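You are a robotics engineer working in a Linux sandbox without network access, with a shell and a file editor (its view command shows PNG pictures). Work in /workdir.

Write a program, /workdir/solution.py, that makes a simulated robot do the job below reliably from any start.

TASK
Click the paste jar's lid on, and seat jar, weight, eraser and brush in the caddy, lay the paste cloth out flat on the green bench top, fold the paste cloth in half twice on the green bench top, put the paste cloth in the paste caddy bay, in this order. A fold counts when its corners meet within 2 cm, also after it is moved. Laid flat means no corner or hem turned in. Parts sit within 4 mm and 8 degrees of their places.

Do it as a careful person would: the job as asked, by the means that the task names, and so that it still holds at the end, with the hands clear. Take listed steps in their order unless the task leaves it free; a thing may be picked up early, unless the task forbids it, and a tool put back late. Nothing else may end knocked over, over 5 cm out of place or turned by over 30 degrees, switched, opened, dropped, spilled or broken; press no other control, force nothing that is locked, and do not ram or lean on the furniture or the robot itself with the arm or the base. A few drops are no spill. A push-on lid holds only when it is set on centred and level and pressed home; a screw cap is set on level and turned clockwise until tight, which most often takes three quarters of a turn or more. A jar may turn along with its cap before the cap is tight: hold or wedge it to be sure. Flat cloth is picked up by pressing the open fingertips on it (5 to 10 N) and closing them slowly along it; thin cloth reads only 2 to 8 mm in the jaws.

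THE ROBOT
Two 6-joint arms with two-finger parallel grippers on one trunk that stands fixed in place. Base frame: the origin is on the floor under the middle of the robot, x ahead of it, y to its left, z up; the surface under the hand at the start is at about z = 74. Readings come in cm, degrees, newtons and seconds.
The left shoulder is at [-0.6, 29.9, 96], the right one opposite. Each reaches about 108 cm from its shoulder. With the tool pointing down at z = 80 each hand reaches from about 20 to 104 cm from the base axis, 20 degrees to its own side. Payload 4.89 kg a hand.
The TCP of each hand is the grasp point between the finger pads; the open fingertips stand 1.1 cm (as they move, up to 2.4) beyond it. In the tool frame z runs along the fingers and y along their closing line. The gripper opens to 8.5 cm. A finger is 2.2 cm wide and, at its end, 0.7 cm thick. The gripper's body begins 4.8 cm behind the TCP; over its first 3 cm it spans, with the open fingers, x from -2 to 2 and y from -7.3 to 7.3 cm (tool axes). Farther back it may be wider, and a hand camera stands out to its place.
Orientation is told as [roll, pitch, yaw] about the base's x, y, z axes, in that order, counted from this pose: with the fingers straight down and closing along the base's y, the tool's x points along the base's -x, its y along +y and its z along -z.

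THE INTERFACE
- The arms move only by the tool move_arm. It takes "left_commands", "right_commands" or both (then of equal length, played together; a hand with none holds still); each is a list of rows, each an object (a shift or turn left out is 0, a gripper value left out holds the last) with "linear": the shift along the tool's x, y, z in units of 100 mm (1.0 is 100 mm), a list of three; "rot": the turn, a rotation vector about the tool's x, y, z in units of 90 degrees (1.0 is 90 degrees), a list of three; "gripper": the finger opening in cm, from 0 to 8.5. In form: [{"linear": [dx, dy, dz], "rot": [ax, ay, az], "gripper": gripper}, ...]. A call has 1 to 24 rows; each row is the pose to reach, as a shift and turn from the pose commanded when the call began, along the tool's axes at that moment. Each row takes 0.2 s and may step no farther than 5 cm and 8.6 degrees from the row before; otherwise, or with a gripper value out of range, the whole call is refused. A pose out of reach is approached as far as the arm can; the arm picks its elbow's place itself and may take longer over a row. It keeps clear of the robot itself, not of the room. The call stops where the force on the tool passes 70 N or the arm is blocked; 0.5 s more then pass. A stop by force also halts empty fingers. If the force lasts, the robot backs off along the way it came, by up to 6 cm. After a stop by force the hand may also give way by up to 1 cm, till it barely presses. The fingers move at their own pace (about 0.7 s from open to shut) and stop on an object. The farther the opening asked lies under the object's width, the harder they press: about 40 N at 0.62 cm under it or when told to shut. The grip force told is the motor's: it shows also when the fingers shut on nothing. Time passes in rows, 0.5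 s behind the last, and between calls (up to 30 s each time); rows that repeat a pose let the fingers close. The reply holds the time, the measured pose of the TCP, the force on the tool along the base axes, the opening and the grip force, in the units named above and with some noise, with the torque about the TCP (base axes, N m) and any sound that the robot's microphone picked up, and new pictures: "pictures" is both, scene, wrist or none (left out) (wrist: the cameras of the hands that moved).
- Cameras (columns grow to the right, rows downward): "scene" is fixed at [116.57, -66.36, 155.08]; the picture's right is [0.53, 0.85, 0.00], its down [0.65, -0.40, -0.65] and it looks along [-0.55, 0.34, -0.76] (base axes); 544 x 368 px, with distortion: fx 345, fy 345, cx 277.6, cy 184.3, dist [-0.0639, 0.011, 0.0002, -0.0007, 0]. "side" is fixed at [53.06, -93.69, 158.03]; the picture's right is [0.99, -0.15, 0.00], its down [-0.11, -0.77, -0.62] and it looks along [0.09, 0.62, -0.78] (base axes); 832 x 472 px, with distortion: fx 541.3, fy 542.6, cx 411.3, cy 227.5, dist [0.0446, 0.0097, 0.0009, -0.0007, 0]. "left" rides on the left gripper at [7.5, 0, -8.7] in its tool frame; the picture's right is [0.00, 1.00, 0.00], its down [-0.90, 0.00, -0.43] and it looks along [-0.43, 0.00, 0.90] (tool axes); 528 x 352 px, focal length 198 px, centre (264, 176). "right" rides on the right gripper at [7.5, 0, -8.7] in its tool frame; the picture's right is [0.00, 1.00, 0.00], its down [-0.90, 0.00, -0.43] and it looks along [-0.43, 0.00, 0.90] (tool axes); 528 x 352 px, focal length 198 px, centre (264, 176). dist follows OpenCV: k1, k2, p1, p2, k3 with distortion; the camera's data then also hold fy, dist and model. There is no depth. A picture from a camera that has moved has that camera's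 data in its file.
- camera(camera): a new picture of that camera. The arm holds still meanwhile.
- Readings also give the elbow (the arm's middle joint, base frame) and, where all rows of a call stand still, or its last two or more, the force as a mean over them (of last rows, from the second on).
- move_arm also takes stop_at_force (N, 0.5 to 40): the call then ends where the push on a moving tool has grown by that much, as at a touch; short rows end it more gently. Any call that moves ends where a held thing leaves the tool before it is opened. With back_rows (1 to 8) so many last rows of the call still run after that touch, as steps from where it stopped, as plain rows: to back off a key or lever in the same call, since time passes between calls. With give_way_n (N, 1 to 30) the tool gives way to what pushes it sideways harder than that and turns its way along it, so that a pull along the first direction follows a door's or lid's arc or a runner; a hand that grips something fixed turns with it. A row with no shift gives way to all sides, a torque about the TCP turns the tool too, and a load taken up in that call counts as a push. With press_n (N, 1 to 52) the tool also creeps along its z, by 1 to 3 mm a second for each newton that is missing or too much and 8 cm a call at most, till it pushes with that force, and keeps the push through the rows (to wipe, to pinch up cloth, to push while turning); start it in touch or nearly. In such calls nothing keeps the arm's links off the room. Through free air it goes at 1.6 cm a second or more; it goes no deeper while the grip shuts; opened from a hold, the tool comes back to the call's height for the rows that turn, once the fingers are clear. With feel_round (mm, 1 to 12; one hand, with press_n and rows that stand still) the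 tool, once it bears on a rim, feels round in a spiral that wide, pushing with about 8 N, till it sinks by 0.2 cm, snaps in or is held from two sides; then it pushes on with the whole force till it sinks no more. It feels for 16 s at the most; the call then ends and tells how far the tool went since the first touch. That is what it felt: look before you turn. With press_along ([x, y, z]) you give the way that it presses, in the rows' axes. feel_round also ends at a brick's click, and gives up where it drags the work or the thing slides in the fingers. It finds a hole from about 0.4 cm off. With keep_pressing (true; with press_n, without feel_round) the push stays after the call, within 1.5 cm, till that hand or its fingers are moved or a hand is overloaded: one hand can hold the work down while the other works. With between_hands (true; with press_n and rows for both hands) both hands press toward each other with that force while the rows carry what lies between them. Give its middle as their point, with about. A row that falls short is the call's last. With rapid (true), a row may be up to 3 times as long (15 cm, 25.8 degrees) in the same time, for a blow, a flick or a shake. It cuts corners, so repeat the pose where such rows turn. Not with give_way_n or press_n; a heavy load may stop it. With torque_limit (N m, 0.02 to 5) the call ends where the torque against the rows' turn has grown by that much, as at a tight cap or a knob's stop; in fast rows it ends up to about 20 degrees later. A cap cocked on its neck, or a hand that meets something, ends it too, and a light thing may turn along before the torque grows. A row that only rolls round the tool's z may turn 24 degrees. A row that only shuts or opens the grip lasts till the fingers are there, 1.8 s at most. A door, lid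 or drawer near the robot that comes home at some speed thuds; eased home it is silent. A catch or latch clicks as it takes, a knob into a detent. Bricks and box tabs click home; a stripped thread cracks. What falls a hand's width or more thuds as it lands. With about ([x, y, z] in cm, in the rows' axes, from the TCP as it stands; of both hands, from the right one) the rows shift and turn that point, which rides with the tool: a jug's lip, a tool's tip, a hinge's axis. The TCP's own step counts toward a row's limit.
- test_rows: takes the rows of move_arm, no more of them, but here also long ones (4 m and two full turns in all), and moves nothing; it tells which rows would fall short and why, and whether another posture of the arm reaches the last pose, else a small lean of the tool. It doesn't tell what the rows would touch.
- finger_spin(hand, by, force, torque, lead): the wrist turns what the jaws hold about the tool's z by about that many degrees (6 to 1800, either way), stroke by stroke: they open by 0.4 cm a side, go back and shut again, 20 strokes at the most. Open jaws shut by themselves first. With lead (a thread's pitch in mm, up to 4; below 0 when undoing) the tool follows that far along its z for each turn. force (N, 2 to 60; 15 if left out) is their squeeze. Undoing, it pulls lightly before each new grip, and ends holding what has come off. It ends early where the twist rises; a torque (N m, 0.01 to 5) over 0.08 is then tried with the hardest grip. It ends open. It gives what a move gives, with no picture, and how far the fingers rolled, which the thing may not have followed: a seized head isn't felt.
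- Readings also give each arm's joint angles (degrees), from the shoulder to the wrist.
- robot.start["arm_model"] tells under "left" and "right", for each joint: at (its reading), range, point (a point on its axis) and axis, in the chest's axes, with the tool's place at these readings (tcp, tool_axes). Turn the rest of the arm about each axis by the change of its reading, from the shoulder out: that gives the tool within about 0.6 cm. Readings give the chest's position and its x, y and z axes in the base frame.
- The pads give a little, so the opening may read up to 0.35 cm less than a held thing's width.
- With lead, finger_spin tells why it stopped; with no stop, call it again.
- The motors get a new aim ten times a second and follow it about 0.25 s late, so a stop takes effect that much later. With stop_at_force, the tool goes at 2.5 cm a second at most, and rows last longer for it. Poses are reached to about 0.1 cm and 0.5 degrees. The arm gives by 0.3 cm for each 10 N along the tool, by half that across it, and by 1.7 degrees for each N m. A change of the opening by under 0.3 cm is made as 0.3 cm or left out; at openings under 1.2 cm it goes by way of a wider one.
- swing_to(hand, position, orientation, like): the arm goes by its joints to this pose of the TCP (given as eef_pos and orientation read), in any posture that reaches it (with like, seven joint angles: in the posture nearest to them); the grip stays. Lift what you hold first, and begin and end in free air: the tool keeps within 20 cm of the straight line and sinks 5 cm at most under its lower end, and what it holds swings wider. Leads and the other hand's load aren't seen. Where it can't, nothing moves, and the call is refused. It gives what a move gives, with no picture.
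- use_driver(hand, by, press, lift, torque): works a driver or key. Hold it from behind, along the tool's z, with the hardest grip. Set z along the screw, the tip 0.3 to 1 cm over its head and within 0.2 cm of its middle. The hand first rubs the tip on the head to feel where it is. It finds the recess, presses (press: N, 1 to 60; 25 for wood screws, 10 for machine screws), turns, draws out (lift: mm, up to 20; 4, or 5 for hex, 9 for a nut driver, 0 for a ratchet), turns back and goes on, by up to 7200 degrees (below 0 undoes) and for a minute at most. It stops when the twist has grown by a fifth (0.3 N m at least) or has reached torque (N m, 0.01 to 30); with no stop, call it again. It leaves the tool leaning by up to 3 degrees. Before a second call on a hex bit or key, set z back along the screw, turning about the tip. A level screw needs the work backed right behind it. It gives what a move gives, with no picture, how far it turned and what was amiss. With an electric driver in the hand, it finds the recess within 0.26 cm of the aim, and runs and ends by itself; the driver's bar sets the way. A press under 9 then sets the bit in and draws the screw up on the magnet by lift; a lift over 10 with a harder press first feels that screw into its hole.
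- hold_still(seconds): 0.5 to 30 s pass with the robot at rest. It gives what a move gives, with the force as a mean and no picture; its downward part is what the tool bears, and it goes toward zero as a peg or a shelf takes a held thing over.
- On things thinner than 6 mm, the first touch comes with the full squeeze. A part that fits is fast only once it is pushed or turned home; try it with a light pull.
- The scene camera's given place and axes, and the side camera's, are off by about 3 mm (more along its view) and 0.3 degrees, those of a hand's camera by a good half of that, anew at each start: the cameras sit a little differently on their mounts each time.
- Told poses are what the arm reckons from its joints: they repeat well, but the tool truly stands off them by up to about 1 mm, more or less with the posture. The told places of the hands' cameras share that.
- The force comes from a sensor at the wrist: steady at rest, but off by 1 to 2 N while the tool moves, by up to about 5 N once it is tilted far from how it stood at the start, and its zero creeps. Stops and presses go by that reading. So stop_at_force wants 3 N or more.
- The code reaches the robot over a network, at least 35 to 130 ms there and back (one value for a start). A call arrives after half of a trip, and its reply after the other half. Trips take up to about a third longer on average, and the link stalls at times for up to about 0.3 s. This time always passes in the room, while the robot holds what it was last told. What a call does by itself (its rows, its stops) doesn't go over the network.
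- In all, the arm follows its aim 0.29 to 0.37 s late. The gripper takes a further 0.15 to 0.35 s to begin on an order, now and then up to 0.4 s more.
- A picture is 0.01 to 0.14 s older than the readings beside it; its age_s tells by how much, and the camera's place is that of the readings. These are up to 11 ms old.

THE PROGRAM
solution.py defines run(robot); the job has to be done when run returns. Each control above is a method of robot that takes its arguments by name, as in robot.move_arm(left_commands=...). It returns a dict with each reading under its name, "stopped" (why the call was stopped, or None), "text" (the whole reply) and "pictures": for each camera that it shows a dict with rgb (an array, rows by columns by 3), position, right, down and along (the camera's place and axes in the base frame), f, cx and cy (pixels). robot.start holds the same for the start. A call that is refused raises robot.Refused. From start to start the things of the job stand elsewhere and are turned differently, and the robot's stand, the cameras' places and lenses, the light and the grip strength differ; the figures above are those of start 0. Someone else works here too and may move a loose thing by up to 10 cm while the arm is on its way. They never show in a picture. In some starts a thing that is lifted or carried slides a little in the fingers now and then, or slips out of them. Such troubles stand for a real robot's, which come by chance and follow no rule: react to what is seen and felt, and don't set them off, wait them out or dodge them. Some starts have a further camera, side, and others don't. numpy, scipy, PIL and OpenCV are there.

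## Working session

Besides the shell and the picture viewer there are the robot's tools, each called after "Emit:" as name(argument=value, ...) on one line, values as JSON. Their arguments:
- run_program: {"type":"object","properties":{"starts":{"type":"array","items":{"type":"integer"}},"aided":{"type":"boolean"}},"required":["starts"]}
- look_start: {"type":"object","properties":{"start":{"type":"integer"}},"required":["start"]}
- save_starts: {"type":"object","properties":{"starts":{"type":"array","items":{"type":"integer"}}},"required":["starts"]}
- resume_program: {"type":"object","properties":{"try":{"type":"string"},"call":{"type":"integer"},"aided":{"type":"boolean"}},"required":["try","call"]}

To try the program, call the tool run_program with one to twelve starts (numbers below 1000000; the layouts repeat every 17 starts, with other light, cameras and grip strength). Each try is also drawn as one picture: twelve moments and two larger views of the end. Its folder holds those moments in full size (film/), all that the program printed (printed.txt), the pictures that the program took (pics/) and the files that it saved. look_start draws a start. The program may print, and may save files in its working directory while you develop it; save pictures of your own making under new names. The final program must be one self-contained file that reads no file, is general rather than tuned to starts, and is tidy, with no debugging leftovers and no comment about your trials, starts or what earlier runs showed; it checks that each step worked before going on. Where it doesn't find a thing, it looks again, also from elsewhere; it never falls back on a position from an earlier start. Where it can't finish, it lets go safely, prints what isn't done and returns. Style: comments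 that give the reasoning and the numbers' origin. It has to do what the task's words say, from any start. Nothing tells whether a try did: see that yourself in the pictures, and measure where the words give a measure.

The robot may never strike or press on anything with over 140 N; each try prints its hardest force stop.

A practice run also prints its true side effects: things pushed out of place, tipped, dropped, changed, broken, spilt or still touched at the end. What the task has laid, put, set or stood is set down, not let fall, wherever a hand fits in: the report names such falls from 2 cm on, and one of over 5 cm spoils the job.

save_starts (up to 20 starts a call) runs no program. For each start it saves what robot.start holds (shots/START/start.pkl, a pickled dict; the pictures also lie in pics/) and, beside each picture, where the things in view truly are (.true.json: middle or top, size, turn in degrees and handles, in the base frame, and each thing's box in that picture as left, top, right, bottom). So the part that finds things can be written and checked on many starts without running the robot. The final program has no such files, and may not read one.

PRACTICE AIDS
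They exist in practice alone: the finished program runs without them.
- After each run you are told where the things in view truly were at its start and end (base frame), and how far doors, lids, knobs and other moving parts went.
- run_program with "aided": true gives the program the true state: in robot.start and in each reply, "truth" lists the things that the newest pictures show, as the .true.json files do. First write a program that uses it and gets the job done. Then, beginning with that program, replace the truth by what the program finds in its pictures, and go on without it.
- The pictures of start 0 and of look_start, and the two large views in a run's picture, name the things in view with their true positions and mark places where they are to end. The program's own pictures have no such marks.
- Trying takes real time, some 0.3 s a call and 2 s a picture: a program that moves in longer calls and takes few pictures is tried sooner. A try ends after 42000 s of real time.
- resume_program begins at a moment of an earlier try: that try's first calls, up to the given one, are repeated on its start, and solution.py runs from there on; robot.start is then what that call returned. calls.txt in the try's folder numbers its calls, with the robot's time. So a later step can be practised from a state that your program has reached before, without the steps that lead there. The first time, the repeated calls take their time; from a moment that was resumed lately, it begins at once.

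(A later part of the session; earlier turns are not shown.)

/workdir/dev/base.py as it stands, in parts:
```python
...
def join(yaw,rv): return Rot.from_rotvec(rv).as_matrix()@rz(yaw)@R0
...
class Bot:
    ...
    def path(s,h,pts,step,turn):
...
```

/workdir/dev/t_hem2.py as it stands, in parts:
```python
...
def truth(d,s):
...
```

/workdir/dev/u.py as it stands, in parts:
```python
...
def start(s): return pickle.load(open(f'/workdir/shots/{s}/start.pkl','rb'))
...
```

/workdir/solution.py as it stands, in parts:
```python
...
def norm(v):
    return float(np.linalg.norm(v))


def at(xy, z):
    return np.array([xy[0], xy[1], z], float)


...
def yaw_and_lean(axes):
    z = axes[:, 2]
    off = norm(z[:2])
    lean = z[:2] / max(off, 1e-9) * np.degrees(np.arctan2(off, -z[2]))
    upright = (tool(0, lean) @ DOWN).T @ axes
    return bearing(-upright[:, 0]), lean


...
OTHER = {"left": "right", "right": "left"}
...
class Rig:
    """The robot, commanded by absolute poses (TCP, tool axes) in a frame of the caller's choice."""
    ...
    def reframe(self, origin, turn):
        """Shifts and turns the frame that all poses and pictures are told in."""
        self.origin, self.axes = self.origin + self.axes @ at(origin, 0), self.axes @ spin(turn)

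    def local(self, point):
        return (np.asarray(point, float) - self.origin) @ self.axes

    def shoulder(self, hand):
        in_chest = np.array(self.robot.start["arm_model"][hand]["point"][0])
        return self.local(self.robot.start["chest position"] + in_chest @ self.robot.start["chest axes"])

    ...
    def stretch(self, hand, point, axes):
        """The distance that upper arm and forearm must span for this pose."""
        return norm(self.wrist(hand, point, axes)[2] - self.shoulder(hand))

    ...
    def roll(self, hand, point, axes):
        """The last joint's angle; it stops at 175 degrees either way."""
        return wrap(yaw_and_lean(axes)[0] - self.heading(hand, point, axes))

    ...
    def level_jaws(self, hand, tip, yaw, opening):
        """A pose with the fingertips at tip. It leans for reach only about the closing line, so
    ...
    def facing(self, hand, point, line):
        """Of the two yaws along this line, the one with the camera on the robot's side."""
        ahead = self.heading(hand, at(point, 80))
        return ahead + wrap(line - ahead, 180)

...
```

```bash
cd /workdir; cat dev/src/c_fit.py dev/src/d_things.py dev/src/f_run.py dev/src/x_dev.py
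```

```text
# ---------------------------------------------------------------- fitting shapes to pictures

FINGER_ROW = 195    # in a hand's picture the fingertips begin just below this row


def line(a, b, z, foot=False, step=0.5):
    """Edge points as rows of x, y, z, the edge's direction, and whether it is at the foot."""
    a, b = np.array(a, float), np.array(b, float)
    count = max(3, round(norm(b - a) / step))
    return np.array([[*(a + (b - a) * (k + 1) / (count + 1)), z, *(b - a) / norm(b - a), foot] for k in range(count)])


def box(x, y, z, foot=False, step=0.5):
    corners = [(x[0], y[0]), (x[1], y[0]), (x[1], y[1]), (x[0], y[1])]
    return np.concatenate([line(a, b, z, foot, step) for a, b in zip(corners, corners[1:] + corners[:1])])


def ring(radius, z, foot=False, centre=(0, 0)):
    return np.array([[*(centre + radius * unit(a)), z, *unit(a + 90), foot] for a in range(0, 360, 10)])


def placed(shape, pose):
    """The points of a shape whose origin is at pose: x, y, z and its turn about the vertical."""
    return shape[:, :3] @ spin(pose[3]).T + pose[:3]


def remounted(shot, error):
    """A picture's camera, shifted and turned along its own axes by six numbers (cm, degrees)."""
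    axes = np.array([shot["right"], shot["down"], shot["along"]])
    right, down, along = Rotation.from_rotvec(error[3:], degrees=True).as_matrix().T @ axes
    return {**shot, "position": shot["position"] + error[:3] @ axes, "right": right, "down": down, "along": along}


class Edges:
    """The colour edges of a picture. Hue counts more than light, which shadows change too."""

    def __init__(self, shot, blur=0.9, rows=FINGER_ROW):
        self.shot, self.rows = shot, min(rows, len(shot["rgb"]) - 3)
        red, blue, light = tints(shot["rgb"].astype(np.float32) + 40)
        smooth = cv2.GaussianBlur(np.dstack([light, 2 * red, 2 * blue]), (0, 0), blur)
        self.slopes = [np.float32(blur * slope) for slope in np.gradient(smooth, axis=(1, 0))]

    def visible(self, shape, pose):
        """The part of a shape that the picture can show, and the edges' normals in it."""
        points, along = placed(shape, pose), np.pad(turned(shape[:, 3:5], pose[3]), ((0, 0), (0, 1)))
        pixels = project(self.shot, points)
        facing = np.cross(self.shot["position"] - points, along)[:, 2] > 0
        keep = (facing | (shape[:, 5] == 0)) & np.all(
            (pixels > 3) & (pixels < [self.shot["rgb"].shape[1] - 3, self.rows]), 1)
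        way = project(self.shot, points[keep] + 0.01 * along[keep]) - pixels[keep]
        return shape[keep], way[:, ::-1] * [1, -1] / np.linalg.norm(way, axis=1, keepdims=True)

    def strength(self, pixels, normals):
        """How sharply the colour changes across an edge at these pixels, and not along it."""
        at_pixels = np.float32(pixels - 0.5)
        du, dv = (cv2.remap(slope, at_pixels, None, cv2.INTER_LINEAR) for slope in self.slopes)
        u, v = normals[:, :1], normals[:, 1:]
        across, along = np.linalg.norm(du * u + dv * v, axis=-1), np.linalg.norm(dv * u - du * v, axis=-1)
        return np.maximum(across - 0.6 * along, 0)

    def search(self, shape, pose, reach, swing, step):
        """The pose, within reach (cm) and swing (degrees), at which most edges are met."""
        size = np.linalg.norm(shape[:, :2], axis=1).mean()
        line_of = np.linspace(-reach, reach, 2 * round(reach / step) + 1)
        shifts = np.array([[x, y, 0] for x in line_of for y in line_of])
        best = 0.0, np.array(pose, float)
        for turn in np.linspace(-swing, swing, 2 * round(np.radians(swing) * size / step) + 1):
            trial = pose + np.array([0, 0, 0, turn])
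            part, normals = self.visible(shape, trial)
            if len(part) > 12:
                found = self.strength(project(self.shot, placed(part, trial) + shifts[:, None]), normals)
                scores = (found / (found + 0.07)).mean(1)
                if scores.max() > best[0]:
                    best = scores.max(), trial + [*shifts[scores.argmax()], 0]
        return best[1]

    def matches(self, shape, pose, reach):
        """Pairs points of the shape with the sharpest edge within reach (pixels) across them."""
        part, normals = self.visible(shape, pose)
        if len(part) == 0:
            return part, normals, normals, np.zeros(0)
        steps = np.arange(-reach, reach + 0.01, 0.25)
        pixels = project(self.shot, placed(part, pose))
        found = ndimage.gaussian_filter1d(self.strength(pixels + steps[:, None, None] * normals, normals), 1.5, 0, mode="nearest")
        peak, every = found.argmax(0), np.arange(len(part))
        inner = np.clip(peak, 1, len(steps) - 2)
        before, top, after = (found[inner + k, every] for k in (-1, 0, 1))
        offset = steps[inner] + 0.125 * np.clip((after - before) / (2 * top - before - after + 1e-9), -2, 2)
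        return part, normals, pixels + offset[:, None] * normals, (peak == inner) * top / (top + 0.02)


def adjust(pairs, shots, pose, leeway, width):
    """Robust least squares over paired edge points. The unknowns are the pose and the camera's
    error (see remounted), each held to its first value within its leeway."""
    start = values = np.array([*pose, *np.zeros(6)])
    weights = np.concatenate([pair[3] for pair in pairs])

    def misses(v):
        return np.concatenate([((project(remounted(shot, v[4:]), placed(part, v[:4])) - target) * normals).sum(1)
                               for shot, (part, normals, target, _) in zip(shots, pairs)])

    for width in (3 * width, width):
        # Pixels along one edge err alike, so each counts as known to 1.5 pixels only.
        trust = weights / np.hypot(1, misses(values) / width) / 1.5
        values = least_squares(lambda v: np.append(trust * misses(v), (v - start) / leeway),
                               values, x_scale=leeway, max_nfev=4).x
    found = (np.abs(misses(values)) < 1) & (weights > 0.4)
    return values[:4], found.sum() / max(len(found), 20), values[4:]


def settle(edges, shape, pose, swing, rise=0):
    """Draws a pose that is right to about two pixels onto the edges."""
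    leeway = np.array([1, 1, rise, swing, *np.zeros(6)]) + 1e-4
    for width in (3, 2, 1.5):
        pose, share, _ = adjust([edges.matches(shape, pose, width)], [edges.shot], pose, leeway, 0.3 * width)
    return pose, share


def fit(shot, shape, pose, reach, swing=0, rise=0, rows=FINGER_ROW):
    """The pose of a shape near a guess, and the share of its edges that bear it out. It may lie
    within reach (cm) aside, swing (degrees) turned and rise (cm) higher or lower. The search
    steps by three pixels on a blurred picture, then by one."""
    pixel = norm(shot["position"] - pose[:3]) / shot["f"]
    size = np.linalg.norm(shape[:, :2], axis=1).mean()
    coarse, sharp, fits = Edges(shot, 2.2, rows), Edges(shot, 0.9, rows), []
    for lift in np.linspace(-rise, rise, 2 * round(rise / 0.4) + 1):
        found = coarse.search(shape, pose + np.array([0, 0, lift, 0]), reach, swing, 3 * pixel)
        found = sharp.search(shape, found, 5 * pixel, min(swing, np.degrees(3 * pixel / size)), pixel)
        fits.append(settle(sharp, shape, found, swing, rise))
    return max(fits, key=lambda found: found[1])


def calibrate(shots, shape, pose):
    """A hand camera's error, from pictures of one shape taken with the wrist rolled differently.
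    The leeways are the interface's figures for how differently a camera sits."""
    poses = [fit(shot, shape, pose, 1.5, 3, 0.8)[0] for shot in shots]
    error = np.zeros(6)
    for width in (2, 2, 1.5):
        pairs = [Edges(remounted(shot, error)).matches(shape, seen, width) for shot, seen in zip(shots, poses)]
        pose, share, error = adjust(pairs, shots, pose, np.array([2, 2, 1e-4, 5, 0.2, 0.2, 0.4, 0.2, 0.2, 0.2]), 0.6)
        poses = [pose] * len(shots)
    return pose, share, error
# ---------------------------------------------------------------- the things

# All sizes are measured from close pictures. The caddy's origin is the middle of its bay;
# its pockets lie in a row on the bay's right, and the brush's forks beyond them.
BAY_WALL = box((-10.6, 10.6), (-10.4, 10.4), 2.8)
CADDY = np.concatenate([
    BAY_WALL, box((-10, 10), (-9.8, 9.8), 2.8),
    box((-10.6, 10.6), (-20.7, 10.4), 0, foot=True, step=1),
    *[line(a, b, z) for z, y0, y1 in ((2.0, -17.5, -10.4), (0.8, -20.7, -17.5))
      for a, b in (((-10.6, y1), (-10.6, y0)), ((-10.6, y0), (10.6, y0)), ((10.6, y0), (10.6, y1)))],
    ring(2.6, 2.0, centre=(6.8, -13.97)), ring(2.08, 2.0, centre=(-7.16, -13.97)),
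    box((-1.84, 1.3), (-16.05, -11.89), 2.0)])
TRAY = np.concatenate([box((-10, 10), (-11.3, 11.3), 1.8), box((-9.7, 9.7), (-11, 11), 1.8),
                       box((-10, 10), (-11.3, 11.3), 0, foot=True, step=1)])


def find_caddy(shot):
    """The caddy's pose and the share of its edges found. A wooden oblong of its size with
    other colours around it is a first guess; the edges decide."""
    ahead = on_level(shot, np.array([shot["cx"], shot["cy"]]), BENCH).round()
    plan = Plan(shot, ahead - 80, ahead + 80, BENCH + 1.5, 1)
    red, blue, _ = tints_off_bench(plan.rgb, plan.seen)
    wood = np.float32(plan.seen & (red > 0.5 * np.percentile(red[plan.seen], 97)) & (blue > -0.35))
    grid, guesses = np.moveaxis(np.mgrid[-24:25, -24:25], 0, -1), []
    for turn in range(-90, 90, 4):
        outside = (np.abs(turned(grid, -turn)) - [10.6, 15.55]).max(-1)
        body, rim = outside < 0, (outside > 1) & (outside < 4)
        scores = cv2.filter2D(wood, -1, body / body.sum() - rim / rim.sum(), borderType=cv2.BORDER_CONSTANT)
        middle = plan.low + np.unravel_index(scores.argmax(), scores.shape)
        guesses.append((scores.max(), [*middle + turned([0, 5.15], turn), BENCH, turn]))
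    guesses.sort(key=lambda guess: -guess[0])
    return max((fit(shot, CADDY, np.array(guess), 2.5, 4, rows=1000) for _, guess in guesses[:8:2]),
               key=lambda found: found[1])


def front_edge(shots, low, high, rows=1000):
    """The x at y = 0 and the turn of the bench's front edge, sought within a box: going inward,
    the picture turns green and light there. Medians pass over whatever hides a part of it."""
    points = []
    for shot in shots:
        plan = Plan(shot, low, high, BENCH, 10, rows)
        red, _, light = tints(ndimage.gaussian_filter(plan.rgb, (2, 5, 0)))
        step = ndimage.gaussian_filter1d(light - 3 * red, 3, 0, order=1)
        step[~ndimage.binary_erosion(plan.seen, iterations=8)] = 0
        points += [(plan.x[column.argmax(), 0], y) for y, column in zip(plan.y[0, ::5], step.T[::5]) if column.max() > 0.01]
    if len(points) < 40:
        raise Trouble("the bench's front edge is not to be seen")
    slope, x = siegelslopes(*np.transpose(points))
    return x, -np.degrees(np.arctan(slope))


@dataclass
class Part:
    name: str
    shape: np.ndarray       # its edges, turned as it lies in the caddy, the origin at its foot
    height: float
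    colour: Callable        # of its top, from the tints relative to the bench
    width: float = 0        # between the jaws
    tips: float = 0         # height of the fingertips over its foot, clear of the pocket's rim
    seat: tuple = ()        # where its foot belongs in the caddy
    turns: tuple = ()       # the turns at which it looks the same; none if it is round


def is_blue(red, blue, light):
    return (blue > 0.3) & (red < 0.25)


LID = Part("lid", np.concatenate([ring(2.6, 1.15), ring(2.6, 0, foot=True)]), 1.2, is_blue, 5.2, 0.2)
OPEN_JAR = Part("jar", np.concatenate([ring(2.4, 4.8), ring(2.5, 0.1, foot=True)]), 4.8,
                lambda red, blue, light: (abs(red - 0.24) < 0.15) & (abs(blue - 0.1) < 0.2) & (light > -0.2))
JAR = Part("jar", np.concatenate([ring(2.6, 5.25), ring(2.5, 0.1, foot=True)]), 5.3, is_blue,
           5.2, 3.1, (6.8, -13.97, 0.8))
WEIGHT = Part("weight", np.concatenate([ring(2, 2.3), ring(1.05, 4.3)[::2], ring(2, 0.05, foot=True)]), 4.3,
              lambda red, blue, light: (blue < -0.3) & (red > 0.2), 4.0, 1.4, (-7.16, -13.97, 0.8))
ERASER = Part("eraser", np.concatenate([box((-1.5, 1.5), (-2, 2), z, z < 1, 0.3) for z in (2.75, 0.05)]), 2.8,
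              lambda red, blue, light: (red > 0.1) & (blue > -0.03) & (light > -0.8),
              4.0, 1.5, (-0.27, -13.97, 0.8), (0, 180))
# The red handle reaches from -8.5 to 3 cm; ferrule and bristles point toward the jar.
BRUSH = Part("brush", np.concatenate([*[line((-8.5, y), (3, y), 0.65) for y in (-0.7, 0.7)],
                                      *[line((x, -0.6), (x, 0.6), 0.8, step=0.15) for x in (-8.5, 3, 5.5, 8.5)]]),
             1.3, lambda red, blue, light: (red > 0.45) & (blue > -0.08) & (light < red - 0.55),
             1.5, 0.2, (0, -19.1, 2.2), (0,))


def brush_slip(shot, spine):
    """How far the held brush has shifted along itself, by where its handle shows between the
    fingers. spine gives the points of its top at distances from its middle, as they should be."""
    marks, slips = np.arange(-12, 12, 0.2), np.arange(-10, 10, 0.2)
    pixels = project(shot, spine(marks))
    red = BRUSH.colour(*sample(np.dstack(tints_off_bench(shot["rgb"] + 1.0)), pixels).T)
    handle = np.abs(marks - slips[:, None] + 2.75) < 5.75
    return slips[((red != handle) & (pixels[:, 1] > 0)).sum(1).argmin()]


FOUND = 0.4     # a part with clear bench all round scores about 0.8


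class Sight:
    """A hand's picture, sorted by colour into the green bench and the things on it."""

    def __init__(self, shot):
        self.shot = shot
        self.tints = tints_off_bench(shot["rgb"][:FINGER_ROW] + 1.0)
        self.things = (self.tints[0] > 0.12) | (np.abs(self.tints[1]) > 0.25)

    def outline_of(self, part, pose):
        return cv2.convexHull(np.int32(project(self.shot, placed(part.shape, pose)).clip(-500, 1000)))

    def body(self, part, pose):
        return cv2.fillConvexPoly(np.zeros(self.things.shape, np.uint8), self.outline_of(part, pose), 1)

    def shows(self, part, pose):
        """Whether the part's colour fills a good share of its outline at this pose."""
        body = self.body(part, pose) > 0
        return body.any() and part.colour(*self.tints)[body].mean() > 0.3

    def match(self, part, pose):
        """Shifts the part's outline by up to 2 cm to where it is filled with a thing of the right
        colour and has bench around it. Returns a score from 0 to 1 and the pose."""
        body = self.body(part, pose)
        if body.sum() < 0.9 * cv2.contourArea(self.outline_of(part, pose)) or not body.any():
            return 0, pose
        rim = cv2.dilate(body, np.ones((9, 9), np.uint8)) - body
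        left, top, width, height = cv2.boundingRect(rim | body)
        reach = round(2 * self.shot["f"] / norm(self.shot["position"] - pose[:3]))

        def mean(image, mask):
            window = np.pad(image, reach, "edge")[top:top + height + 2 * reach, left:left + width + 2 * reach]
            mask = np.float32(mask[top:top + height, left:left + width])
            return cv2.matchTemplate(np.float32(window), mask / mask.sum(), cv2.TM_CCORR)

        scores = (mean(self.things, body) ** 2 - mean(self.things, rim)) * np.minimum(
            mean(part.colour(*self.tints), body) / 0.45, 1)
        middle = pose[:3] + [0, 0, part.height / 2]
        shift = np.array(np.unravel_index(scores.argmax(), scores.shape)[::-1]) - reach
        moved = on_level(self.shot, project(self.shot, middle) + shift, middle[2])
        return scores.max(), np.array([*moved, *pose[2:]])

    def guesses(self, part):
        """Poses that would explain the patches of a part's colour on the bench's front half."""
        labels, _ = ndimage.label(ndimage.binary_erosion(part.colour(*self.tints)))
        for label in np.flatnonzero(np.bincount(labels.ravel())[1:] > 15) + 1:
            spot = on_level(self.shot, np.argwhere(labels == label)[:, ::-1] + 0.5, BENCH + 0.7 * part.height)
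            spread, ways = np.linalg.eigh(np.cov(spot.T))
            centre, way = spot.mean(0), ways[:, 1]
            if spread[1] > 25 or not (-1 < centre[0] < 40 and -70 < centre[1] < 20):
                continue
            if part is BRUSH:
                yield from (np.array([*(centre + 2.75 * way), BENCH, bearing(way)]) for way in (way, -way))
            else:
                yield from (np.array([*centre, BENCH, turn]) for turn in (range(0, 180, 10) if part.turns else [0]))

    def find(self, part, near=None):
        """A score from 0 to 1 and the pose, fitted to the edges, of a part on the bench."""
        matches = [self.match(part, guess) for guess in (self.guesses(part) if near is None else [near])]
        score, pose = max(matches, key=lambda match: match[0], default=(0, None))
        if score < FOUND:
            return score, pose
        return score, settle(Edges(self.shot), part.shape, self.match(part, pose)[1], 10 if part.turns else 0)[0]

    def clutter(self, part, pose):
        """Places within 10 cm of a part where something else is on the bench."""
        others = ndimage.binary_opening(self.things) & (cv2.dilate(self.body(part, pose), np.ones((9, 9), np.uint8)) == 0)
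        places = on_level(self.shot, np.argwhere(others)[::3, ::-1] + 0.5, BENCH + 1.5)
        return places[(np.linalg.norm(places - pose[:2], axis=1) < 10) & (places[:, 0] > 1.5)]


# ---------------------------------------------------------------- the job

def survey(rig):
    """Finds the caddy and sets the working frame: x runs inward from the bench's front edge, y
    to the left from the bay's middle. Returns the caddy's pose in it."""
    for camera in [c for c in ("scene", "side", "left", "right") if c in rig.robot.start["pictures"]]:
        caddy, share = find_caddy(rig.picture(camera))
        if share > 0.55:
            rig.reframe(caddy, caddy[3])
            x, turn = front_edge([rig.picture(camera)], (-45, -60), (-15, 10))
            rig.reframe([x, 0], turn)
            return np.array([-x, 0, BENCH, -turn])
    raise Trouble("the caddy was not found")


def calibrate_hands(rig, parts):
    """The hands' cameras sit up to 3 mm off, more than the pockets allow. The caddy's known shape
    shows their errors; the edge is then measured again from close by."""
    rig.tag='cal'  #D
    target = parts.seat_of(ERASER)[:3] + [0, 0, 1]
    for hand in dict.fromkeys(["right", parts.hand]):
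        rig.park(OTHER[hand])
        distance = 21 if hand == parts.hand else 32
        shots = [rig.look(hand, target, distance, tool(rig.outward(hand, target) + roll)) for roll in (-70, 0, 70)]
        caddy, share, error = calibrate(shots, CADDY, parts.caddy)
        rig.err('caddy',caddy,share); log('cam',hand,error.round(2))  #D
        if share > 0.65:
            parts.caddy, rig.camera_errors[hand] = caddy, error
    rig.tag='edge'  #D
    shots = [rig.look(parts.hand, at([6, y], BENCH), 30, tool(0)) for y in (-15, -50)]
    x, turn = front_edge(shots, (-3, -75), (3, 10), FINGER_ROW)
    rig.reframe([x, 0], turn)
    parts.caddy = np.array([*turned(parts.caddy[:2] - [x, 0], -turn), BENCH, parts.caddy[3] - turn])
    rig.frame_err()  #D


def persist(step, tidy, tries=4):
    """Does a step; when it goes wrong, tidies up and starts it afresh."""
    for left in reversed(range(tries)):
        try:
            return step()
        except Trouble as trouble:
            log('TROUBLE',trouble)  #D
            tidy()
            if not left:
                raise


def run(robot):
    rig = Rig(robot)
    rig = Dev(robot)  #D
    to_do = ["click the lid on", "seat the jar", "seat the weight", "seat the eraser", "seat the brush",
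             "lay the cloth out, fold it twice and put it in the bay", "put the tray back"]
    try:
        parts, cloth = PartsWork(rig, survey(rig)), ClothWork(rig)
        calibrate_hands(rig, parts)
        persist(parts.close_jar, parts.put_back)
        to_do.pop(0)
        for part in (JAR, WEIGHT, ERASER, BRUSH):
            persist(lambda: parts.seat(part), parts.put_back)
            to_do.pop(0)
        try:
            persist(lambda: cloth.make_room(parts.caddy), cloth.put_down, 2)
            persist(cloth.fold_and_stow, cloth.put_down)
            to_do.pop(0)
        finally:
            cloth.return_tray()
            to_do.pop()
        for hand in OTHER:
            rig.park(hand)
    except Trouble as trouble:
        log('ABORT',trouble)  #D
        print(f"Stopped, as {trouble}. Not done: {'; '.join(to_do)}.")
    except Exception:  #D
        import traceback; log(traceback.format_exc())  #D
    rig.finish()  #D
import glob,os,re,pickle,json,time
np.set_printoptions(legacy='1.25',suppress=True)
LIMIT=800
LOG=open('log.txt','w')
def log(*a): print(*a,file=LOG,flush=True)
def startno():
    m=re.search(r'start(\d+)',os.getcwd()); return int(m.group(1)) if m else None
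NAMES={'lid':'jar lid','jar':'paste jar','weight':'brass weight','eraser':'eraser','brush':'paste brush','caddy':'paste caddy bay','tray':'drip tray'}
class Dev(Rig):
    """logs only: nothing of the truth reaches the program"""
    def __init__(s,robot):
        super().__init__(robot); s.truth={}; s.n=0; s.tag='v'; s.ncall=0; s.tr(robot.start); s.t0=time.time()
    def tr(s,o):
        for t in o.get('truth') or []: s.truth[t['name']]=t
    def call(s,c,**a):
        if s.last['time']>LIMIT: raise RuntimeError('dev time limit')
        o=super().call(c,**a); s.tr(o); s.ncall+=1
        if o.get('stopped') and 'stop_at_force' not in a: log('  STOP',o['time'],o['stopped'][:100])
        for l in o.get('text','').split('\n'):
            if 'short' in l or 'heard' in l: log('  NOTE',o['time'],l[:170])
        return o
    def where(s,n):
        t=s.truth.get(NAMES[n])
        return None if t is None else np.array([*s.local(t.get('centre',t.get('top'))),t['yaw']+90-bearing(s.axes[:,0])])
    def err(s,n,pose,q):
        w=s.where(n)
        log('saw',n,'q%.2f'%q,*([] if w is None else [(pose-w)[:2].round(2),round(wrap(pose[3]-w[3],180),1) if n in('caddy','tray','eraser','brush') else '']))
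    def offset(s,n):
        w,c=s.where(n),s.where('caddy'); P={'jar':JAR,'weight':WEIGHT,'eraser':ERASER,'brush':BRUSH}.get(n)
        if w is None or c is None: return ''
        if P is None: return (w-s.where('jar'))[:3].round(1)
        return '%s z%s tilt%s'%((turned(w[:2]-c[:2],-c[3])-P.seat[:2]).round(2),s.truth[NAMES[n]]['foot_top_z'][0],s.truth[NAMES[n]]['tilt'])
    def frame_err(s):
        t=s.truth.get('green bench top')
        if t: log('frame',(s.local(t['top'])[:2]-[40,-49.1]).round(2),round(wrap(t['yaw']+90-bearing(s.axes[:,0])),2),s.shoulder('left')[:2].round(),s.shoulder('right')[:2].round())
    def corners(s): return s.local(s.truth['paste cloth']['own_corners'])
    def picture(s,c):
        p=dict(super().picture(c)); s.n+=1; q=dict(p); q['truth']=json.loads(json.dumps(s.truth)); q['frame']=(s.origin,bearing(s.axes[:,0])); q['hand']=(c,s.pose(c),s.width(c)) if c in OTHER else None
        if 'paste cloth' in s.truth: q['corners']=s.corners(); q['open']=s.truth['paste cloth']['lies_open']
        pickle.dump(q,open('p%03d_%s.pkl'%(s.n,s.tag),'wb')); return p
    def cam(s,c,tag):
        old,s.tag=s.tag,tag; p=s.picture(c); s.tag=old; return p
    def note(s,tag): s.cam('right',tag); s.cl(tag)
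    def st(s,h,tag=''):
        l=s.last; p,R=s.pose(h); y,le=yaw_and_lean(R); log(tag,'t',l['time'],h,p.round(1),round(y),le.round(),'F',l[h+'_contact_force'],'w',l[h+'_grip_width'])
    def cl(s,tag=''):
        if 'paste cloth' not in s.truth: return log(tag)
        log(tag,'|',str((s.corners()-[0,0,74]).round(1).tolist()).replace(', ',' '),s.truth['paste cloth']['lies_open'],round(s.truth['paste cloth']['top_z']-74,1))
    def report(s,tag):
        if 'paste cloth' not in s.truth: return log(tag)
        C=s.corners(); c=C[:,:2].mean(0); log(tag,'|',round(max(norm(p-q) for p in C for q in C),1),c.round(1),str((C-at(c,74)).round(1).tolist()).replace(', ',' '),s.truth['paste cloth']['lies_open'])
    def finish(s):
        global LIMIT; LIMIT=1e9; s.cam('scene','end'); log('END',s.last['time'],'calls',s.ncall,'real',round(time.time()-s.t0))
```

```bash
cd /workdir; cat dev/src/d_parts.py; cat dev/dry.py; cat dev/ed.py; cat dev/e_level.py
```

```text
# ---------------------------------------------------------------- the parts

CARRY = 87      # TCP height at which the foot of the held jar passes over all that stands about


@dataclass
class Hold:
    """How a part sits in the jaws."""
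    part: Part
    yaw: float      # of the tool, from the part's own turn
    lean: float     # about the closing line, and kept throughout so that the part stays upright
    width: float
    turn: float     # how the part is to be turned at its goal
    slip: float = 0     # how far the part has shifted along its x in the jaws

    def on(self, pose):
        """The tool's pose for a pose of the part. The pads' point 0.6 cm behind the tips is on the
        part's axis, and their lower corner, 1.1 cm aside, is at the height part.tips."""
        yaw = pose[3] + self.yaw
        axes = tool(yaw, self.lean * unit(yaw))
        height = self.part.tips + 1.1 * abs(axes[2, 0]) - 0.6 * axes[2, 2]
        return pose[:3] + at(-self.slip * unit(pose[3]), height) - (tip_length(self.width) - 0.6) * axes[:, 2], axes

    def finger_room(self, pose, clutter):
        """The least distance from the opened fingers, 2.5 cm out with their links, to clutter."""
        off = np.abs(turned(clutter - pose[:2], -pose[3] - self.yaw)) - [1.1, self.width / 2 + 2.5]
        return np.linalg.norm(np.maximum(off, 0), axis=1).min(initial=9)


class PartsWork:
    """Closing the jar and seating the parts, with the hand whose shoulder is nearer."""

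    def __init__(self, rig, caddy):
        self.rig, self.caddy = rig, caddy
        self.hand = rig.nearer(self.seat_of(JAR))
        self.held = None        # the hold on the part in the jaws
        self.origin = None      # where on the bench that part was found

    def seat_of(self, part):
        return np.array([*placed(np.array([part.seat]), self.caddy)[0], self.caddy[3]])

    def look(self, pose, distance, axes=None):
        return self.rig.look(self.hand, pose[:3] + [0, 0, 1.5], distance, axes, None if self.held else 8.5)

    # -- finding

    def seek(self, part):
        """Looks along the bench's front, then from over the part until two looks agree."""
        self.rig.tag='seek_'+part.name  #D
        for yaw in (0, 50, -50):
            views = (Sight(self.look(np.array([12, y, BENCH]), 36, tool(yaw))).find(part) for y in (-8, -36))
            score, pose = max(views, key=lambda view: view[0])
            for _ in range(3):
                if score < FOUND:
                    break
                self.rig.tag='over_'+part.name  #D
                before, sight = pose, Sight(self.look(pose, 28))
                score, pose = sight.find(part)
                if score >= FOUND and norm(pose[:2] - before[:2]) < 1.2:
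                    return pose, sight
            log('seek again',part.name,round(score,2))  #D
        raise Trouble(f"the {part.name} was not found")

    def measure(self, part, pose, axes):
        """A last, close look, with the tool turned as it will be at the part: what error the
        camera has left is then the same at the part and at its goal."""
        self.rig.tag='close_'+part.name  #D
        score, seen = Sight(self.look(pose, 27 if part is BRUSH else 20, axes)).find(part, pose)
        self.rig.err(part.name,seen,score)  #D
        if score < FOUND or norm(seen[:2] - pose[:2]) > 1:
            raise Trouble(f"the {part.name} has been moved")
        return seen

    def measure_caddy(self, part, axes):
        self.rig.tag='caddy_'+part.name  #D
        for _ in range(3):
            shot = self.look(self.seat_of(part), 21, axes)
            if part is BRUSH:
                self.check_brush(shot)
            pose, share = fit(shot, CADDY, self.caddy, 1.2, 3)
            self.rig.err('caddy',pose,share)  #D
            if share > 0.5:
                self.caddy = pose
                return
            self.caddy = find_caddy(self.look(self.caddy, 45))[0]
        raise Trouble("the caddy was not found again")

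    def check_brush(self, shot):
        """The jaws centre the other parts, but the brush can be held anywhere along its handle."""
        point, axes = self.held.on(np.zeros(4))
        here, now = self.rig.pose(self.hand)
        slip = brush_slip(shot, lambda x: here + (np.outer(x, [1, 0, 0]) + [0, 0, BRUSH.height] - point) @ axes @ now.T)
        log('slip',round(slip,1))  #D
        if abs(slip) > 1.2:
            self.held.slip += slip
            raise Trouble("the brush is not held by its middle")

    # -- handling

    def choose_hold(self, part, pose, goal, clutter):
        """The hold with the least lean that reaches both places, given room for the fingers. The
        eraser may be taken by its narrow sides too, though that is tight between its neighbours."""
        rig, hand, options = self.rig, self.hand, []
        grips = [(yaw, part.width, 0) for yaw in range(0, 360, 180 if part.turns else 15)]
        grips += [(yaw, 3.0, 12) for yaw in (90, 270) if part is ERASER]
        for yaw, width, cost in grips:
            for turn in part.turns or [rig.outward(hand, goal) - goal[3] - yaw]:
                for lean in range(-30, 31, 3):
                    hold = Hold(part, yaw, lean, width, turn)
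                    ends = [hold.on(pose + [0, 0, 4, 0]), hold.on(goal + [0, 0, 4, turn])]
                    rolls = [abs(rig.roll(hand, *end)) for end in ends]
                    if max(rolls) < 168 and all(rig.stretch(hand, *end) < rig.SPAN for end in ends):
                        options.append((cost + abs(lean) + 0.03 * sum(rolls) + 4 * rig.window_excess(hand, *ends[0])
                                        + 25 * max(0, 1 - hold.finger_room(pose, clutter)), hold))
        if not options:
            raise Trouble(f"the {part.name} is out of reach")
        return min(options, key=lambda option: option[0])[1]

    def over(self, hold, pose, by):
        """Goes across at the carrying height, and down to a little over a pose of the part."""
        point, axes = hold.on(pose)
        self.rig.go(self.hand, *[self.rig.within_reach(self.hand, at(p, CARRY), a) for p, a in (self.rig.pose(self.hand), (point, axes))],
                    (point + [0, 0, max(by, 4)], axes), (point + [0, 0, by], axes),
                    grip=None if self.held else hold.width + 1.6)

    def take(self, hold, pose):
        rig, hand, part = self.rig, self.hand, hold.part
        self.over(hold, pose, part.height - part.tips + 0.7)
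        rig.go(hand, hold.on(pose), step=1.5, stop_at_force=8)
        if norm(rig.pose(hand)[0] - hold.on(pose)[0]) > 0.4:
            raise Trouble(f"something is in the way at the {part.name}")
        rig.grip(hand, 0)
        log('took',part.name,rig.width(hand),'hold',round(hold.yaw+pose[3]),hold.lean,round(hold.turn))  #D
        if abs(rig.width(hand) - hold.width) > 0.45:
            raise Trouble(f"the {part.name} was missed")
        self.held = hold
        rig.shift(hand, [0, 0, 4], step=2)

    def pick(self, part, goal):
        pose, sight = self.seek(part)
        hold = self.choose_hold(part, pose, goal, sight.clutter(part, pose))
        self.origin = self.measure(part, pose, hold.on(pose)[1])
        self.take(hold, self.origin)
        return hold

    def lower(self, hold, goal, play=0.5, tries=8):
        """Lowers the part till it bears, and tells whether it is within play of the goal's height.
        The pockets leave under 1 mm, so it may land on a rim: the torque then shows on which
        side, and it is tried 1 mm to the other. Sliding it there would drag the caddy along."""
        rig, hand = self.rig, self.hand
        point, axes = hold.on(goal)
        to_foot = goal[:3] - point
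        self.over(hold, goal, 1.7)
        for _ in range(tries):
            free = rig.load(hand)
            rig.go(hand, (point - [0, 0, 0.6], axes), step=0.3, stop_at_force=4)
            rig.press(hand, 7)
            high = rig.pose(hand)[0][2] - point[2]
            force, torque = rig.load(hand) - free
            torque -= np.cross(to_foot, force)
            side = np.array([-torque[1], torque[0]])
            log('  touch',round(high,2),force.round(1),(side/max(force[2],1)).round(1),rig.offset(hold.part.name))  #D
            if high < play:
                return high > -0.7
            point[:2] -= 0.1 * side / max(norm(side), 1e-6)
            rig.go(hand, (rig.pose(hand)[0] + [0, 0, 0.5], axes), (point + [0, 0, high + 0.5], axes))
        return False

    def release(self):
        """Opens by no more than the neighbours in the caddy allow, and goes straight up."""
        rig, hand = self.rig, self.hand
        rig.grip(hand, min(8.5, max(rig.width(hand), self.held.width if self.held else 0) + 0.9))
        self.held = None
        rig.rise(hand, 5)

    def put_back(self):
        """Sets down, by touch, whatever is still held where it was taken from."""
        if self.held and self.rig.width(self.hand) > 0.5:
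            self.over(self.held, self.origin, 2.5)
            self.rig.go(self.hand, self.held.on(self.origin - [0, 0, 1, 0]), step=0.4, stop_at_force=4)
        self.release()

    # -- the steps

    def close_jar(self):
        """The lid is home when it snaps. The pads slip on it at about 35 N, so a stiffer one gets
        its last push from the shut fingertips. 4.05 cm is its lower rim's height on the jar."""
        rig, hand = self.rig, self.hand
        if rig.snapped:
            return
        jar = self.seek(OPEN_JAR)[0]
        hold = self.pick(LID, jar + [0, 0, 4.05, 0])
        for _ in range(3):
            jar = self.measure(OPEN_JAR, jar, hold.on(jar + [0, 0, 0, hold.turn])[1])
            goal = jar + [0, 0, 4.05, hold.turn]
            self.lower(hold, goal, 0.55, 5)
            rig.press(hand, 30, 4)
            log('  pressed',round(rig.pose(hand)[0][2]-hold.on(goal)[0][2],2),rig.snapped)  #D
            self.release()
            if not rig.snapped:
                axes = hold.on(goal)[1]
                rig.go(hand, (at(jar, BENCH + JAR.height + 1) - tip_length(0) * axes[:, 2], axes), grip=0)
                rig.shift(hand, [0, 0, -1.5], step=0.4, stop_at_force=4)
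                rig.press(hand, 50, 6)
                rig.st(hand,'  pushed')  #D
                rig.rise(hand, 5)
            if rig.snapped:
                return
            self.take(hold, goal)
        raise Trouble("the lid does not snap on")

    def seat(self, part):
        hold = self.pick(part, self.seat_of(part))
        for _ in range(3):
            self.measure_caddy(part, hold.on(self.seat_of(part) + [0, 0, 0, hold.turn])[1])
            goal = self.seat_of(part) + [0, 0, 0, hold.turn]
            if not self.lower(hold, goal):
                break
            self.release()
            self.rig.tag='set_'+part.name  #D
            shot = self.look(goal, 27, hold.on(goal)[1])
            log('SET',part.name,self.rig.offset(part.name))  #D
            if not Sight(shot).shows(part, goal):
                break
            # The pockets fix the other parts' places, but the brush can lie anywhere along its forks.
            seen = fit(shot, part.shape, goal, 2)[0] if part is BRUSH else goal
            if part is BRUSH: self.rig.err('brush',seen,0)  #D
            if norm(seen[:2] - goal[:2]) < 0.25:
                return
            self.take(hold, seen)
        raise Trouble(f"the {part.name} did not go into its place")


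"""runs the whole program on a kinematic stand-in with stubbed vision: only to catch Python errors and reach faults"""
import os,sys,copy; sys.path.insert(0,'/workdir/dev')
import numpy as np,u,kin
from scipy.spatial.transform import Rotation as Rot
D=np.diag([-1.,1,-1])
class Fake:
    class Refused(Exception): pass
    def __init__(s,n):
        s.start=u.start(n); T=u.truth(n); s.start['truth']=list(T.values()); s.o=dict(s.start); s.hook=None; s.shut=.15; s.o['stopped']=None; s.o['text']=''
    def move_arm(s,**k):
        H=[h for h in('left','right') if k.get(h+'_commands')]; P={h:(np.array(s.o[h+'_eef_pos']),Rot.from_euler('xyz',s.o[h+'_orientation'],degrees=True).as_matrix()@D) for h in H}
        n=len(k[H[0]+'_commands']); assert n<=24
        for h in H:
            L=np.array([[0,0,0]]+[r.get('linear',[0,0,0]) for r in k[h+'_commands']])*10; Rr=Rot.from_rotvec(np.array([[0,0,0]]+[r.get('rot',[0,0,0]) for r in k[h+'_commands']])*np.pi/2)
            assert np.linalg.norm(np.diff(L,axis=0),axis=1).max()<5 and np.degrees((Rr[1:]*Rr[:-1].inv()).magnitude()).max()<8.6,'row too long'
        for i in range(n):
            for h in H:
                p,R=P[h]; r=k[h+'_commands'][i]
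                s.o[h+'_eef_pos']=p+R@np.array(r.get('linear',[0,0,0]))*10
                s.o[h+'_orientation']=Rot.from_matrix(R@Rot.from_rotvec(np.array(r.get('rot',[0,0,0]))*np.pi/2).as_matrix()@D).as_euler('xyz',degrees=True)
                if 'gripper' in r: s.o[h+'_grip_width']=r['gripper'] or s.shut
            for h in H: s.hook(h)
        s.o['time']+=.2*n+.5; s.o['text']='heard: snap' if k.get('press_n',0)>40 else ''
        return dict(s.o)
    def test_rows(s,**k): assert all(len(v)<=24 for v in k.values()); return {'text':'ok'}
    def camera(s,camera):
        o=dict(s.o); p=dict(s.start['pictures'][camera])
        if camera in('left','right'):
            R=Rot.from_euler('xyz',o[camera+'_orientation'],degrees=True).as_matrix()@D
            p.update(position=o[camera+'_eef_pos']+R@[7.5,0,-8.7],right=R@[0,1,0],down=R@[-.903,0,-.43],along=R@[-.43,0,.903])
        o['pictures']={camera:p}; return o
for n in [int(a) for a in sys.argv[1:]] or (0,4,7,9,1,10,11):
    os.makedirs('/tmp/x_start%d'%n,exist_ok=True); os.chdir('/tmp/x_start%d'%n); G={}; exec(open('/workdir/solution.py').read(),G)
    r=Fake(n); W={}; B=[]; init=G['Dev'].__init__
    def i2(s,robot): init(s,robot); B.append(s)
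    G['Dev'].__init__=i2; G['pickle']=type('P',(),{'dump':staticmethod(lambda *a:None)})
    def hook(h):
        b=B[0]; b.last.update(r.o); p,R=b.pose(h); K={q:kin.links(b.shoulder(q),q,*b.pose(q)) for q in('left','right')}; k=K[h]
        link=(k['W']-k['W2'])/10; roll=np.degrees(np.arctan2(link@R[:,1],-link@R[:,0])); g=kin.gaps(K['left'],K['right'])[0]
        for name,v,bad in(('span',k['L'],k['L']>80.8),('short',-k['L'],k['L']<16),('roll',abs(roll),abs(roll)>170),('gap',-g[0],g[0]<12),('wall',k['W1'][1],k['W1'][1]>17)):
            if bad and v>W.get((b.tag,h,name),[-999])[0]: W[b.tag,h,name]=(round(v,1),p.round().tolist(),g[1:] if name=='gap' else '')
    r.hook=hook
    def find(s,part,near=None):
        w=B[0].where(part.name); w=np.array([12,-20,74,0.]) if w is None else w.copy(); w[2]=74; w[3]=w[3] if part.turns else 0; return .8,w
    S=G['Sight']; S.find=find; S.shows=lambda *a:True
    fit=G['fit']; G['fit']=lambda shot,shape,pose,*a,**k:fit(shot,shape,pose,*a,**k) if shot.get('dist') is not None else (np.array([TR[0],-35,74,0]) if shape is G['TRAY'] else np.array(pose),.7)
    G['brush_slip']=lambda shot,sp:sp(np.arange(3.)).sum()*0; TR=[32.]; G['calibrate']=lambda shots,shape,pose:(pose,.8,np.zeros(6)); fe=G['front_edge']; G['front_edge']=lambda shots,*a:fe(shots,*a) if len(shots)==1 else (0,0)
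    PW=G['PartsWork']; take=PW.take
    def take2(s,hold,pose): r.shut=hold.width; take(s,hold,pose); r.shut=.15
    PW.take=take2
    CW=G['ClothWork']; st=CW.shift_tray
    def st2(s,x,c): st(s,x,c); TR[0]=x
    CW.shift_tray=st2
    def rect(x0,x1,y,w,a=0):
        C=G['turned']([[0,-w/2],[x1-x0,-w/2],[x1-x0,w/2],[0,w/2]],a)+[x0,y]; return np.concatenate([np.linspace(p,q,100) for p,q in zip(C,np.roll(C,-1,0))])
    O=[lambda y:rect(25,39,-35,15),lambda y:rect(25,39,-35,15),lambda y:rect(-1,22,y,23,40),lambda y:rect(2,24,y,23),lambda y:rect(-1.8,20,y,23),lambda y:rect(-1,20,y,25),lambda y:rect(2,27,y,25),lambda y:rect(-1.8,22.7,y,25),lambda y:rect(4,16.5,y,25),lambda y:rect(1.43,13.9,y,25,-15),lambda y:rect(2.5,15,y+6,12.5,-15),lambda y:rect(3,15.5,y+6,12.5,15),lambda y:rect(-.2,12.3,y+6,12.5,15)]
    ol=CW.outline; T0=G['Trouble']
    def outline(s,around,distance=36,height=0,boxed=False):
        s.rig.park('left'); s.rig.look('right',G['at'](around,74),distance,G['tool'](0)); return O.pop(0)(s.y)
    CW.outline=outline; lc=CW.lower_corner
    def lc2(s,h): lc(s,h); return np.array([4.5,s.y+(12.5 if h=='left' else -12.5)]),np.array([[0,1],[0,0]])
    CW.lower_corner=lc2; G['cloth_mask']=lambda p,*a,**k:(abs(p.x-32)<6)&(abs(p.y)<6)
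    G['run'](r); b=B[0]; print(n,b.shoulder('left')[:2].round(),b.shoulder('right')[:2].round(),'time',round(r.o['time']),'calls',b.ncall,'pics',b.n)
    L=open('log.txt').read(); print('  ',*[l for l in L.split('\n') if l[:4] in('TROU','ABOR','stat','far ','bite')],sep=' | ')
    if 'Traceback' in L: print(L[L.index('Traceback'):])
    for k,v in W.items(): print('  ',*k,*v)
def sub(f,pairs):
    f='/workdir/dev/src/%s.py'%f; s=open(f).read()
    for a,b in pairs:
        assert s.count(a)==1,(f,a[:60],s.count(a)); s=s.replace(a,b)
    open(f,'w').write(s)
def between(f,a,b,new):
    f='/workdir/dev/src/%s.py'%f; s=open(f).read(); i=s.index(a); j=s.index(b,i) if b else len(s); open(f,'w').write(s[:i]+new+s[j:])
def run(robot):
    rig=Dev(robot); survey(rig); rig.park('left'); h='right'
    def st(t):
        p,R=rig.pose(h); F,T=rig.load(h); log(t,'t',rig.last['time'],'tilt %.2f'%np.degrees(np.arcsin(R[2,1])),p.round(2),'F',F.round(1),'T',(T@R).round(1))
    for tilt,gw,pn,rows in ((0,0,4,3),(3,0,4,3),(1,0,4,3),(.5,0,4,3),(1,0,10,3),(3,1,8,5),(3,1,14,5),(-3,2,14,5)):
        rig.travel(h,at([10,-70],BENCH+3),tool(0,(0,tilt)),BENCH+3,grip=8.5); st('free %s %s %s'%(tilt,gw,pn))
        rig.shift(h,[0,0,-2.8],step=1,stop_at_force=3.5); st('  touch')
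        for _ in range(2):
            try: o=rig.call('move_arm',right_commands=[{}]*rows,press_n=pn,**({'give_way_n':gw} if gw else {})); st('  press')
            except Trouble as t: log(t)
    rig.finish()
```

```bash
cd /workdir; cp -r dev/src dev/src_v3; cat dev/data.py | head -40; cat > /tmp/reach.py <<'E'
import sys; sys.path.insert(0,'/workdir/dev')
import numpy as np,u,os
os.chdir('/tmp'); G={}; exec(open('/workdir/solution.py').read(),G); globals().update(G)
class R: pass
for n in range(17):
    r=R(); r.start=u.start(n); T=u.truth(n); rig=Rig(r)
    t=T['paste caddy bay']; c=t.get('centre',t.get('top')); rig.reframe(c,t['yaw']+90); rig.reframe([-32,0],0)
    tr=T.get('drip tray'); tp=rig.local(tr.get('centre',tr.get('top')))[:2].round(1) if tr else None
    out=[]
    for h in OTHER:
        o=[]
        for y in (-27.5,-35,-42.5):
            p=rig.level_jaws(h,at([29.7,y],76.6),rig.facing(h,np.array([29.7,y]),90),2.5)
            o.append('%d/%.0f'%(norm(yaw_and_lean(p[1])[1]),rig.stretch(h,*p)))
        out.append(h[0]+':'+' '.join(o))
    pin=[]
    for line_of in range(0,180,22):
        best=99
        for h in OTHER:
            for yaw in (line_of+90,line_of-90):
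                p=rig.level_jaws(h,at([39.5,-35],77),yaw,5)
                if rig.stretch(h,*p)<rig.SPAN and abs(rig.roll(h,*p))<168: best=min(best,norm(yaw_and_lean(p[1])[1]))
        pin.append(round(best))
    print(n,rig.shoulder('left')[:2].round(),rig.shoulder('right')[:2].round(),tp,*out,pin)
E
python3 /tmp/reach.py
```

```text
"""pictures with truth in the bench frame (dev only)"""
import sys,glob,pickle,os,numpy as np,cv2
sys.path.insert(0,'/workdir/dev')
from show import grid,chunks
def lib(*names):
    G={'__name__':'__main__'}; exec(''.join(open('/workdir/dev/src/%s.py'%n).read() for n in names),G); del G['__name__']; return G
NAMES={'lid':'jar lid','jar':'paste jar','weight':'brass weight','eraser':'eraser','brush':'paste brush','bay':'paste caddy bay','tray':'drip tray'}
def pic(f):
    p=pickle.load(open(f,'rb')); T=p['truth']; t=T['green bench top']; a=t['yaw']+90; c,s=np.cos(np.radians(a)),np.sin(np.radians(a)); R=np.array([[c,-s,0],[s,c,0],[0,0,1]])
    o=np.array([*t['top'][:2],0])-R@[40,-49.1,0]
    if '/011_' in f: p['position']=p['position']+[32,0,0]; p['corners']=p['corners']+[32,0,0]
    elif 'frame' in p:
        o2,a2=p['frame']; c,s=np.cos(np.radians(a2)),np.sin(np.radians(a2)); R2=np.array([[c,-s,0],[s,c,0],[0,0,1]])
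        p['position']=(o2+R2@p['position']-o)@R
        for k in('right','down','along'): p[k]=(R2@p[k])@R
        if 'corners' in p: p['corners']=(o2+p['corners']@R2.T-o)@R
    else:
        p['position']=p['position']+[1,0,0]; p['corners']=p['corners']+[1,0,0]
    p['T']={k:((np.array(T[n].get('centre',T[n].get('top')))-o)@R,T[n]['yaw']-a+90) for k,n in NAMES.items() if n in T}
    p['name']=f.split('runs/')[1].replace('_start','/').replace('.pkl',''); return p
def pics(tag,runs=('011','017','019','020'),start='*'): return [f for r in runs for f in sorted(glob.glob('/workdir/runs/%s_start%s/p*_%s.pkl'%(r,start,tag)))]
def label(im,t): im=np.ascontiguousarray(im); cv2.putText(im,t,(3,12),0,.4,(0,0,0),3); cv2.putText(im,t,(3,12),0,.4,(255,255,255),1); return im
def overlay(G,p,shape,pose,size=(500,400),z=2.5,rows=195,text=''):
    i=cv2.resize(p['rgb'][:,:,::-1],None,fx=z,fy=z,interpolation=cv2.INTER_CUBIC); U=G['project'](p,G['placed'](G['Edges'](p,rows=rows).visible(shape,pose)[0],pose))*z
    for u in U: cv2.circle(i,tuple((u-.5).round().astype(int).tolist()),0 if z<2 else 1,(255,0,0) if len(shape)>200 else (0,0,0),-1)
    lo=np.clip((U.min(0)+U.max(0))/2-np.array(size)/2,0,np.array(i.shape[1::-1])-size).astype(int) if len(U) else (0,0); return label(i[lo[1]:lo[1]+size[1],lo[0]:lo[0]+size[0]],p.get('name','')+' '+text)
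0 [-83.  -1.] [-24. -61.] [ 30.9 -35.4] l:43/103 43/103 43/105 r:0/52 0/49 0/46 [0, 0, 0, 0, 0, 0, 0, 0, 0]
1 [-52.   2.] [-52. -82.] None l:0/76 0/79 9/80 r:34/80 15/80 0/80 [99, 28, 20, 18, 20, 26, 32, 40, 99]
2 [-52.   2.] [-52. -82.] None l:0/76 0/79 9/80 r:34/80 15/80 0/80 [99, 28, 20, 18, 20, 26, 32, 40, 99]
3 [-52.   2.] [-52. -82.] None l:0/76 0/79 9/80 r:34/80 15/80 0/80 [99, 28, 20, 18, 20, 26, 32, 40, 99]
4 [-83. -11.] [-24. -71.] [ 30.7 -34.4] l:43/102 43/102 43/103 r:0/58 0/53 0/50 [0, 0, 0, 0, 0, 0, 0, 0, 0]
5 [-83.  -1.] [-24. -61.] [ 32.7 -34.2] l:43/103 43/103 43/105 r:0/52 0/49 0/46 [0, 0, 0, 0, 0, 0, 0, 0, 0]
6 [-83. -11.] [-24. -71.] [ 34.3 -34.2] l:43/102 43/102 43/103 r:0/58 0/53 0/50 [0, 0, 0, 0, 0, 0, 0, 0, 0]
7 [-83. -16.] [-24. -76.] [ 34.3 -35.3] l:43/103 43/102 43/103 r:0/61 0/56 0/52 [0, 0, 0, 0, 0, 0, 0, 0, 0]
8 [-83. -11.] [-24. -71.] [ 31.8 -34.6] l:43/102 43/102 43/103 r:0/58 0/53 0/50 [0, 0, 0, 0, 0, 0, 0, 0, 0]
9 [-83.  -6.] [-24. -66.] [ 30.2 -34.7] l:43/102 43/103 43/104 r:0/55 0/51 0/47 [0, 0, 0, 0, 0, 0, 0, 0, 0]
10 [-52.  -8.] [-52. -92.] None l:0/73 0/75 0/78 r:43/83 42/80 22/80 [99, 16, 12, 10, 10, 14, 20, 99, 99]
11 [-57.  -3.] [-57. -87.] None l:0/79 9/80 26/80 r:43/85 43/82 38/80 [99, 99, 30, 26, 28, 38, 99, 99, 99]
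12 [-83.  -1.] [-24. -61.] [ 31.4 -36.1] l:43/103 43/103 43/105 r:0/52 0/49 0/46 [0, 0, 0, 0, 0, 0, 0, 0, 0]
13 [-83. -11.] [-24. -71.] None l:43/102 43/102 43/103 r:0/58 0/54 0/50 [0, 0, 0, 0, 0, 0, 0, 0, 0]
14 [-83.  -1.] [-24. -61.] None l:43/103 43/103 43/105 r:0/52 0/49 0/46 [0, 0, 0, 0, 0, 0, 0, 0, 0]
15 [-52.   2.] [-52. -82.] None l:0/76 0/79 9/80 r:34/80 15/80 0/80 [99, 28, 20, 18, 20, 26, 32, 40, 99]
16 [-83. -11.] [-24. -71.] [ 29.9 -35.6] l:43/102 43/102 43/103 r:0/58 0/53 0/50 [0, 0, 0, 0, 0, 0, 0, 0, 0]
```

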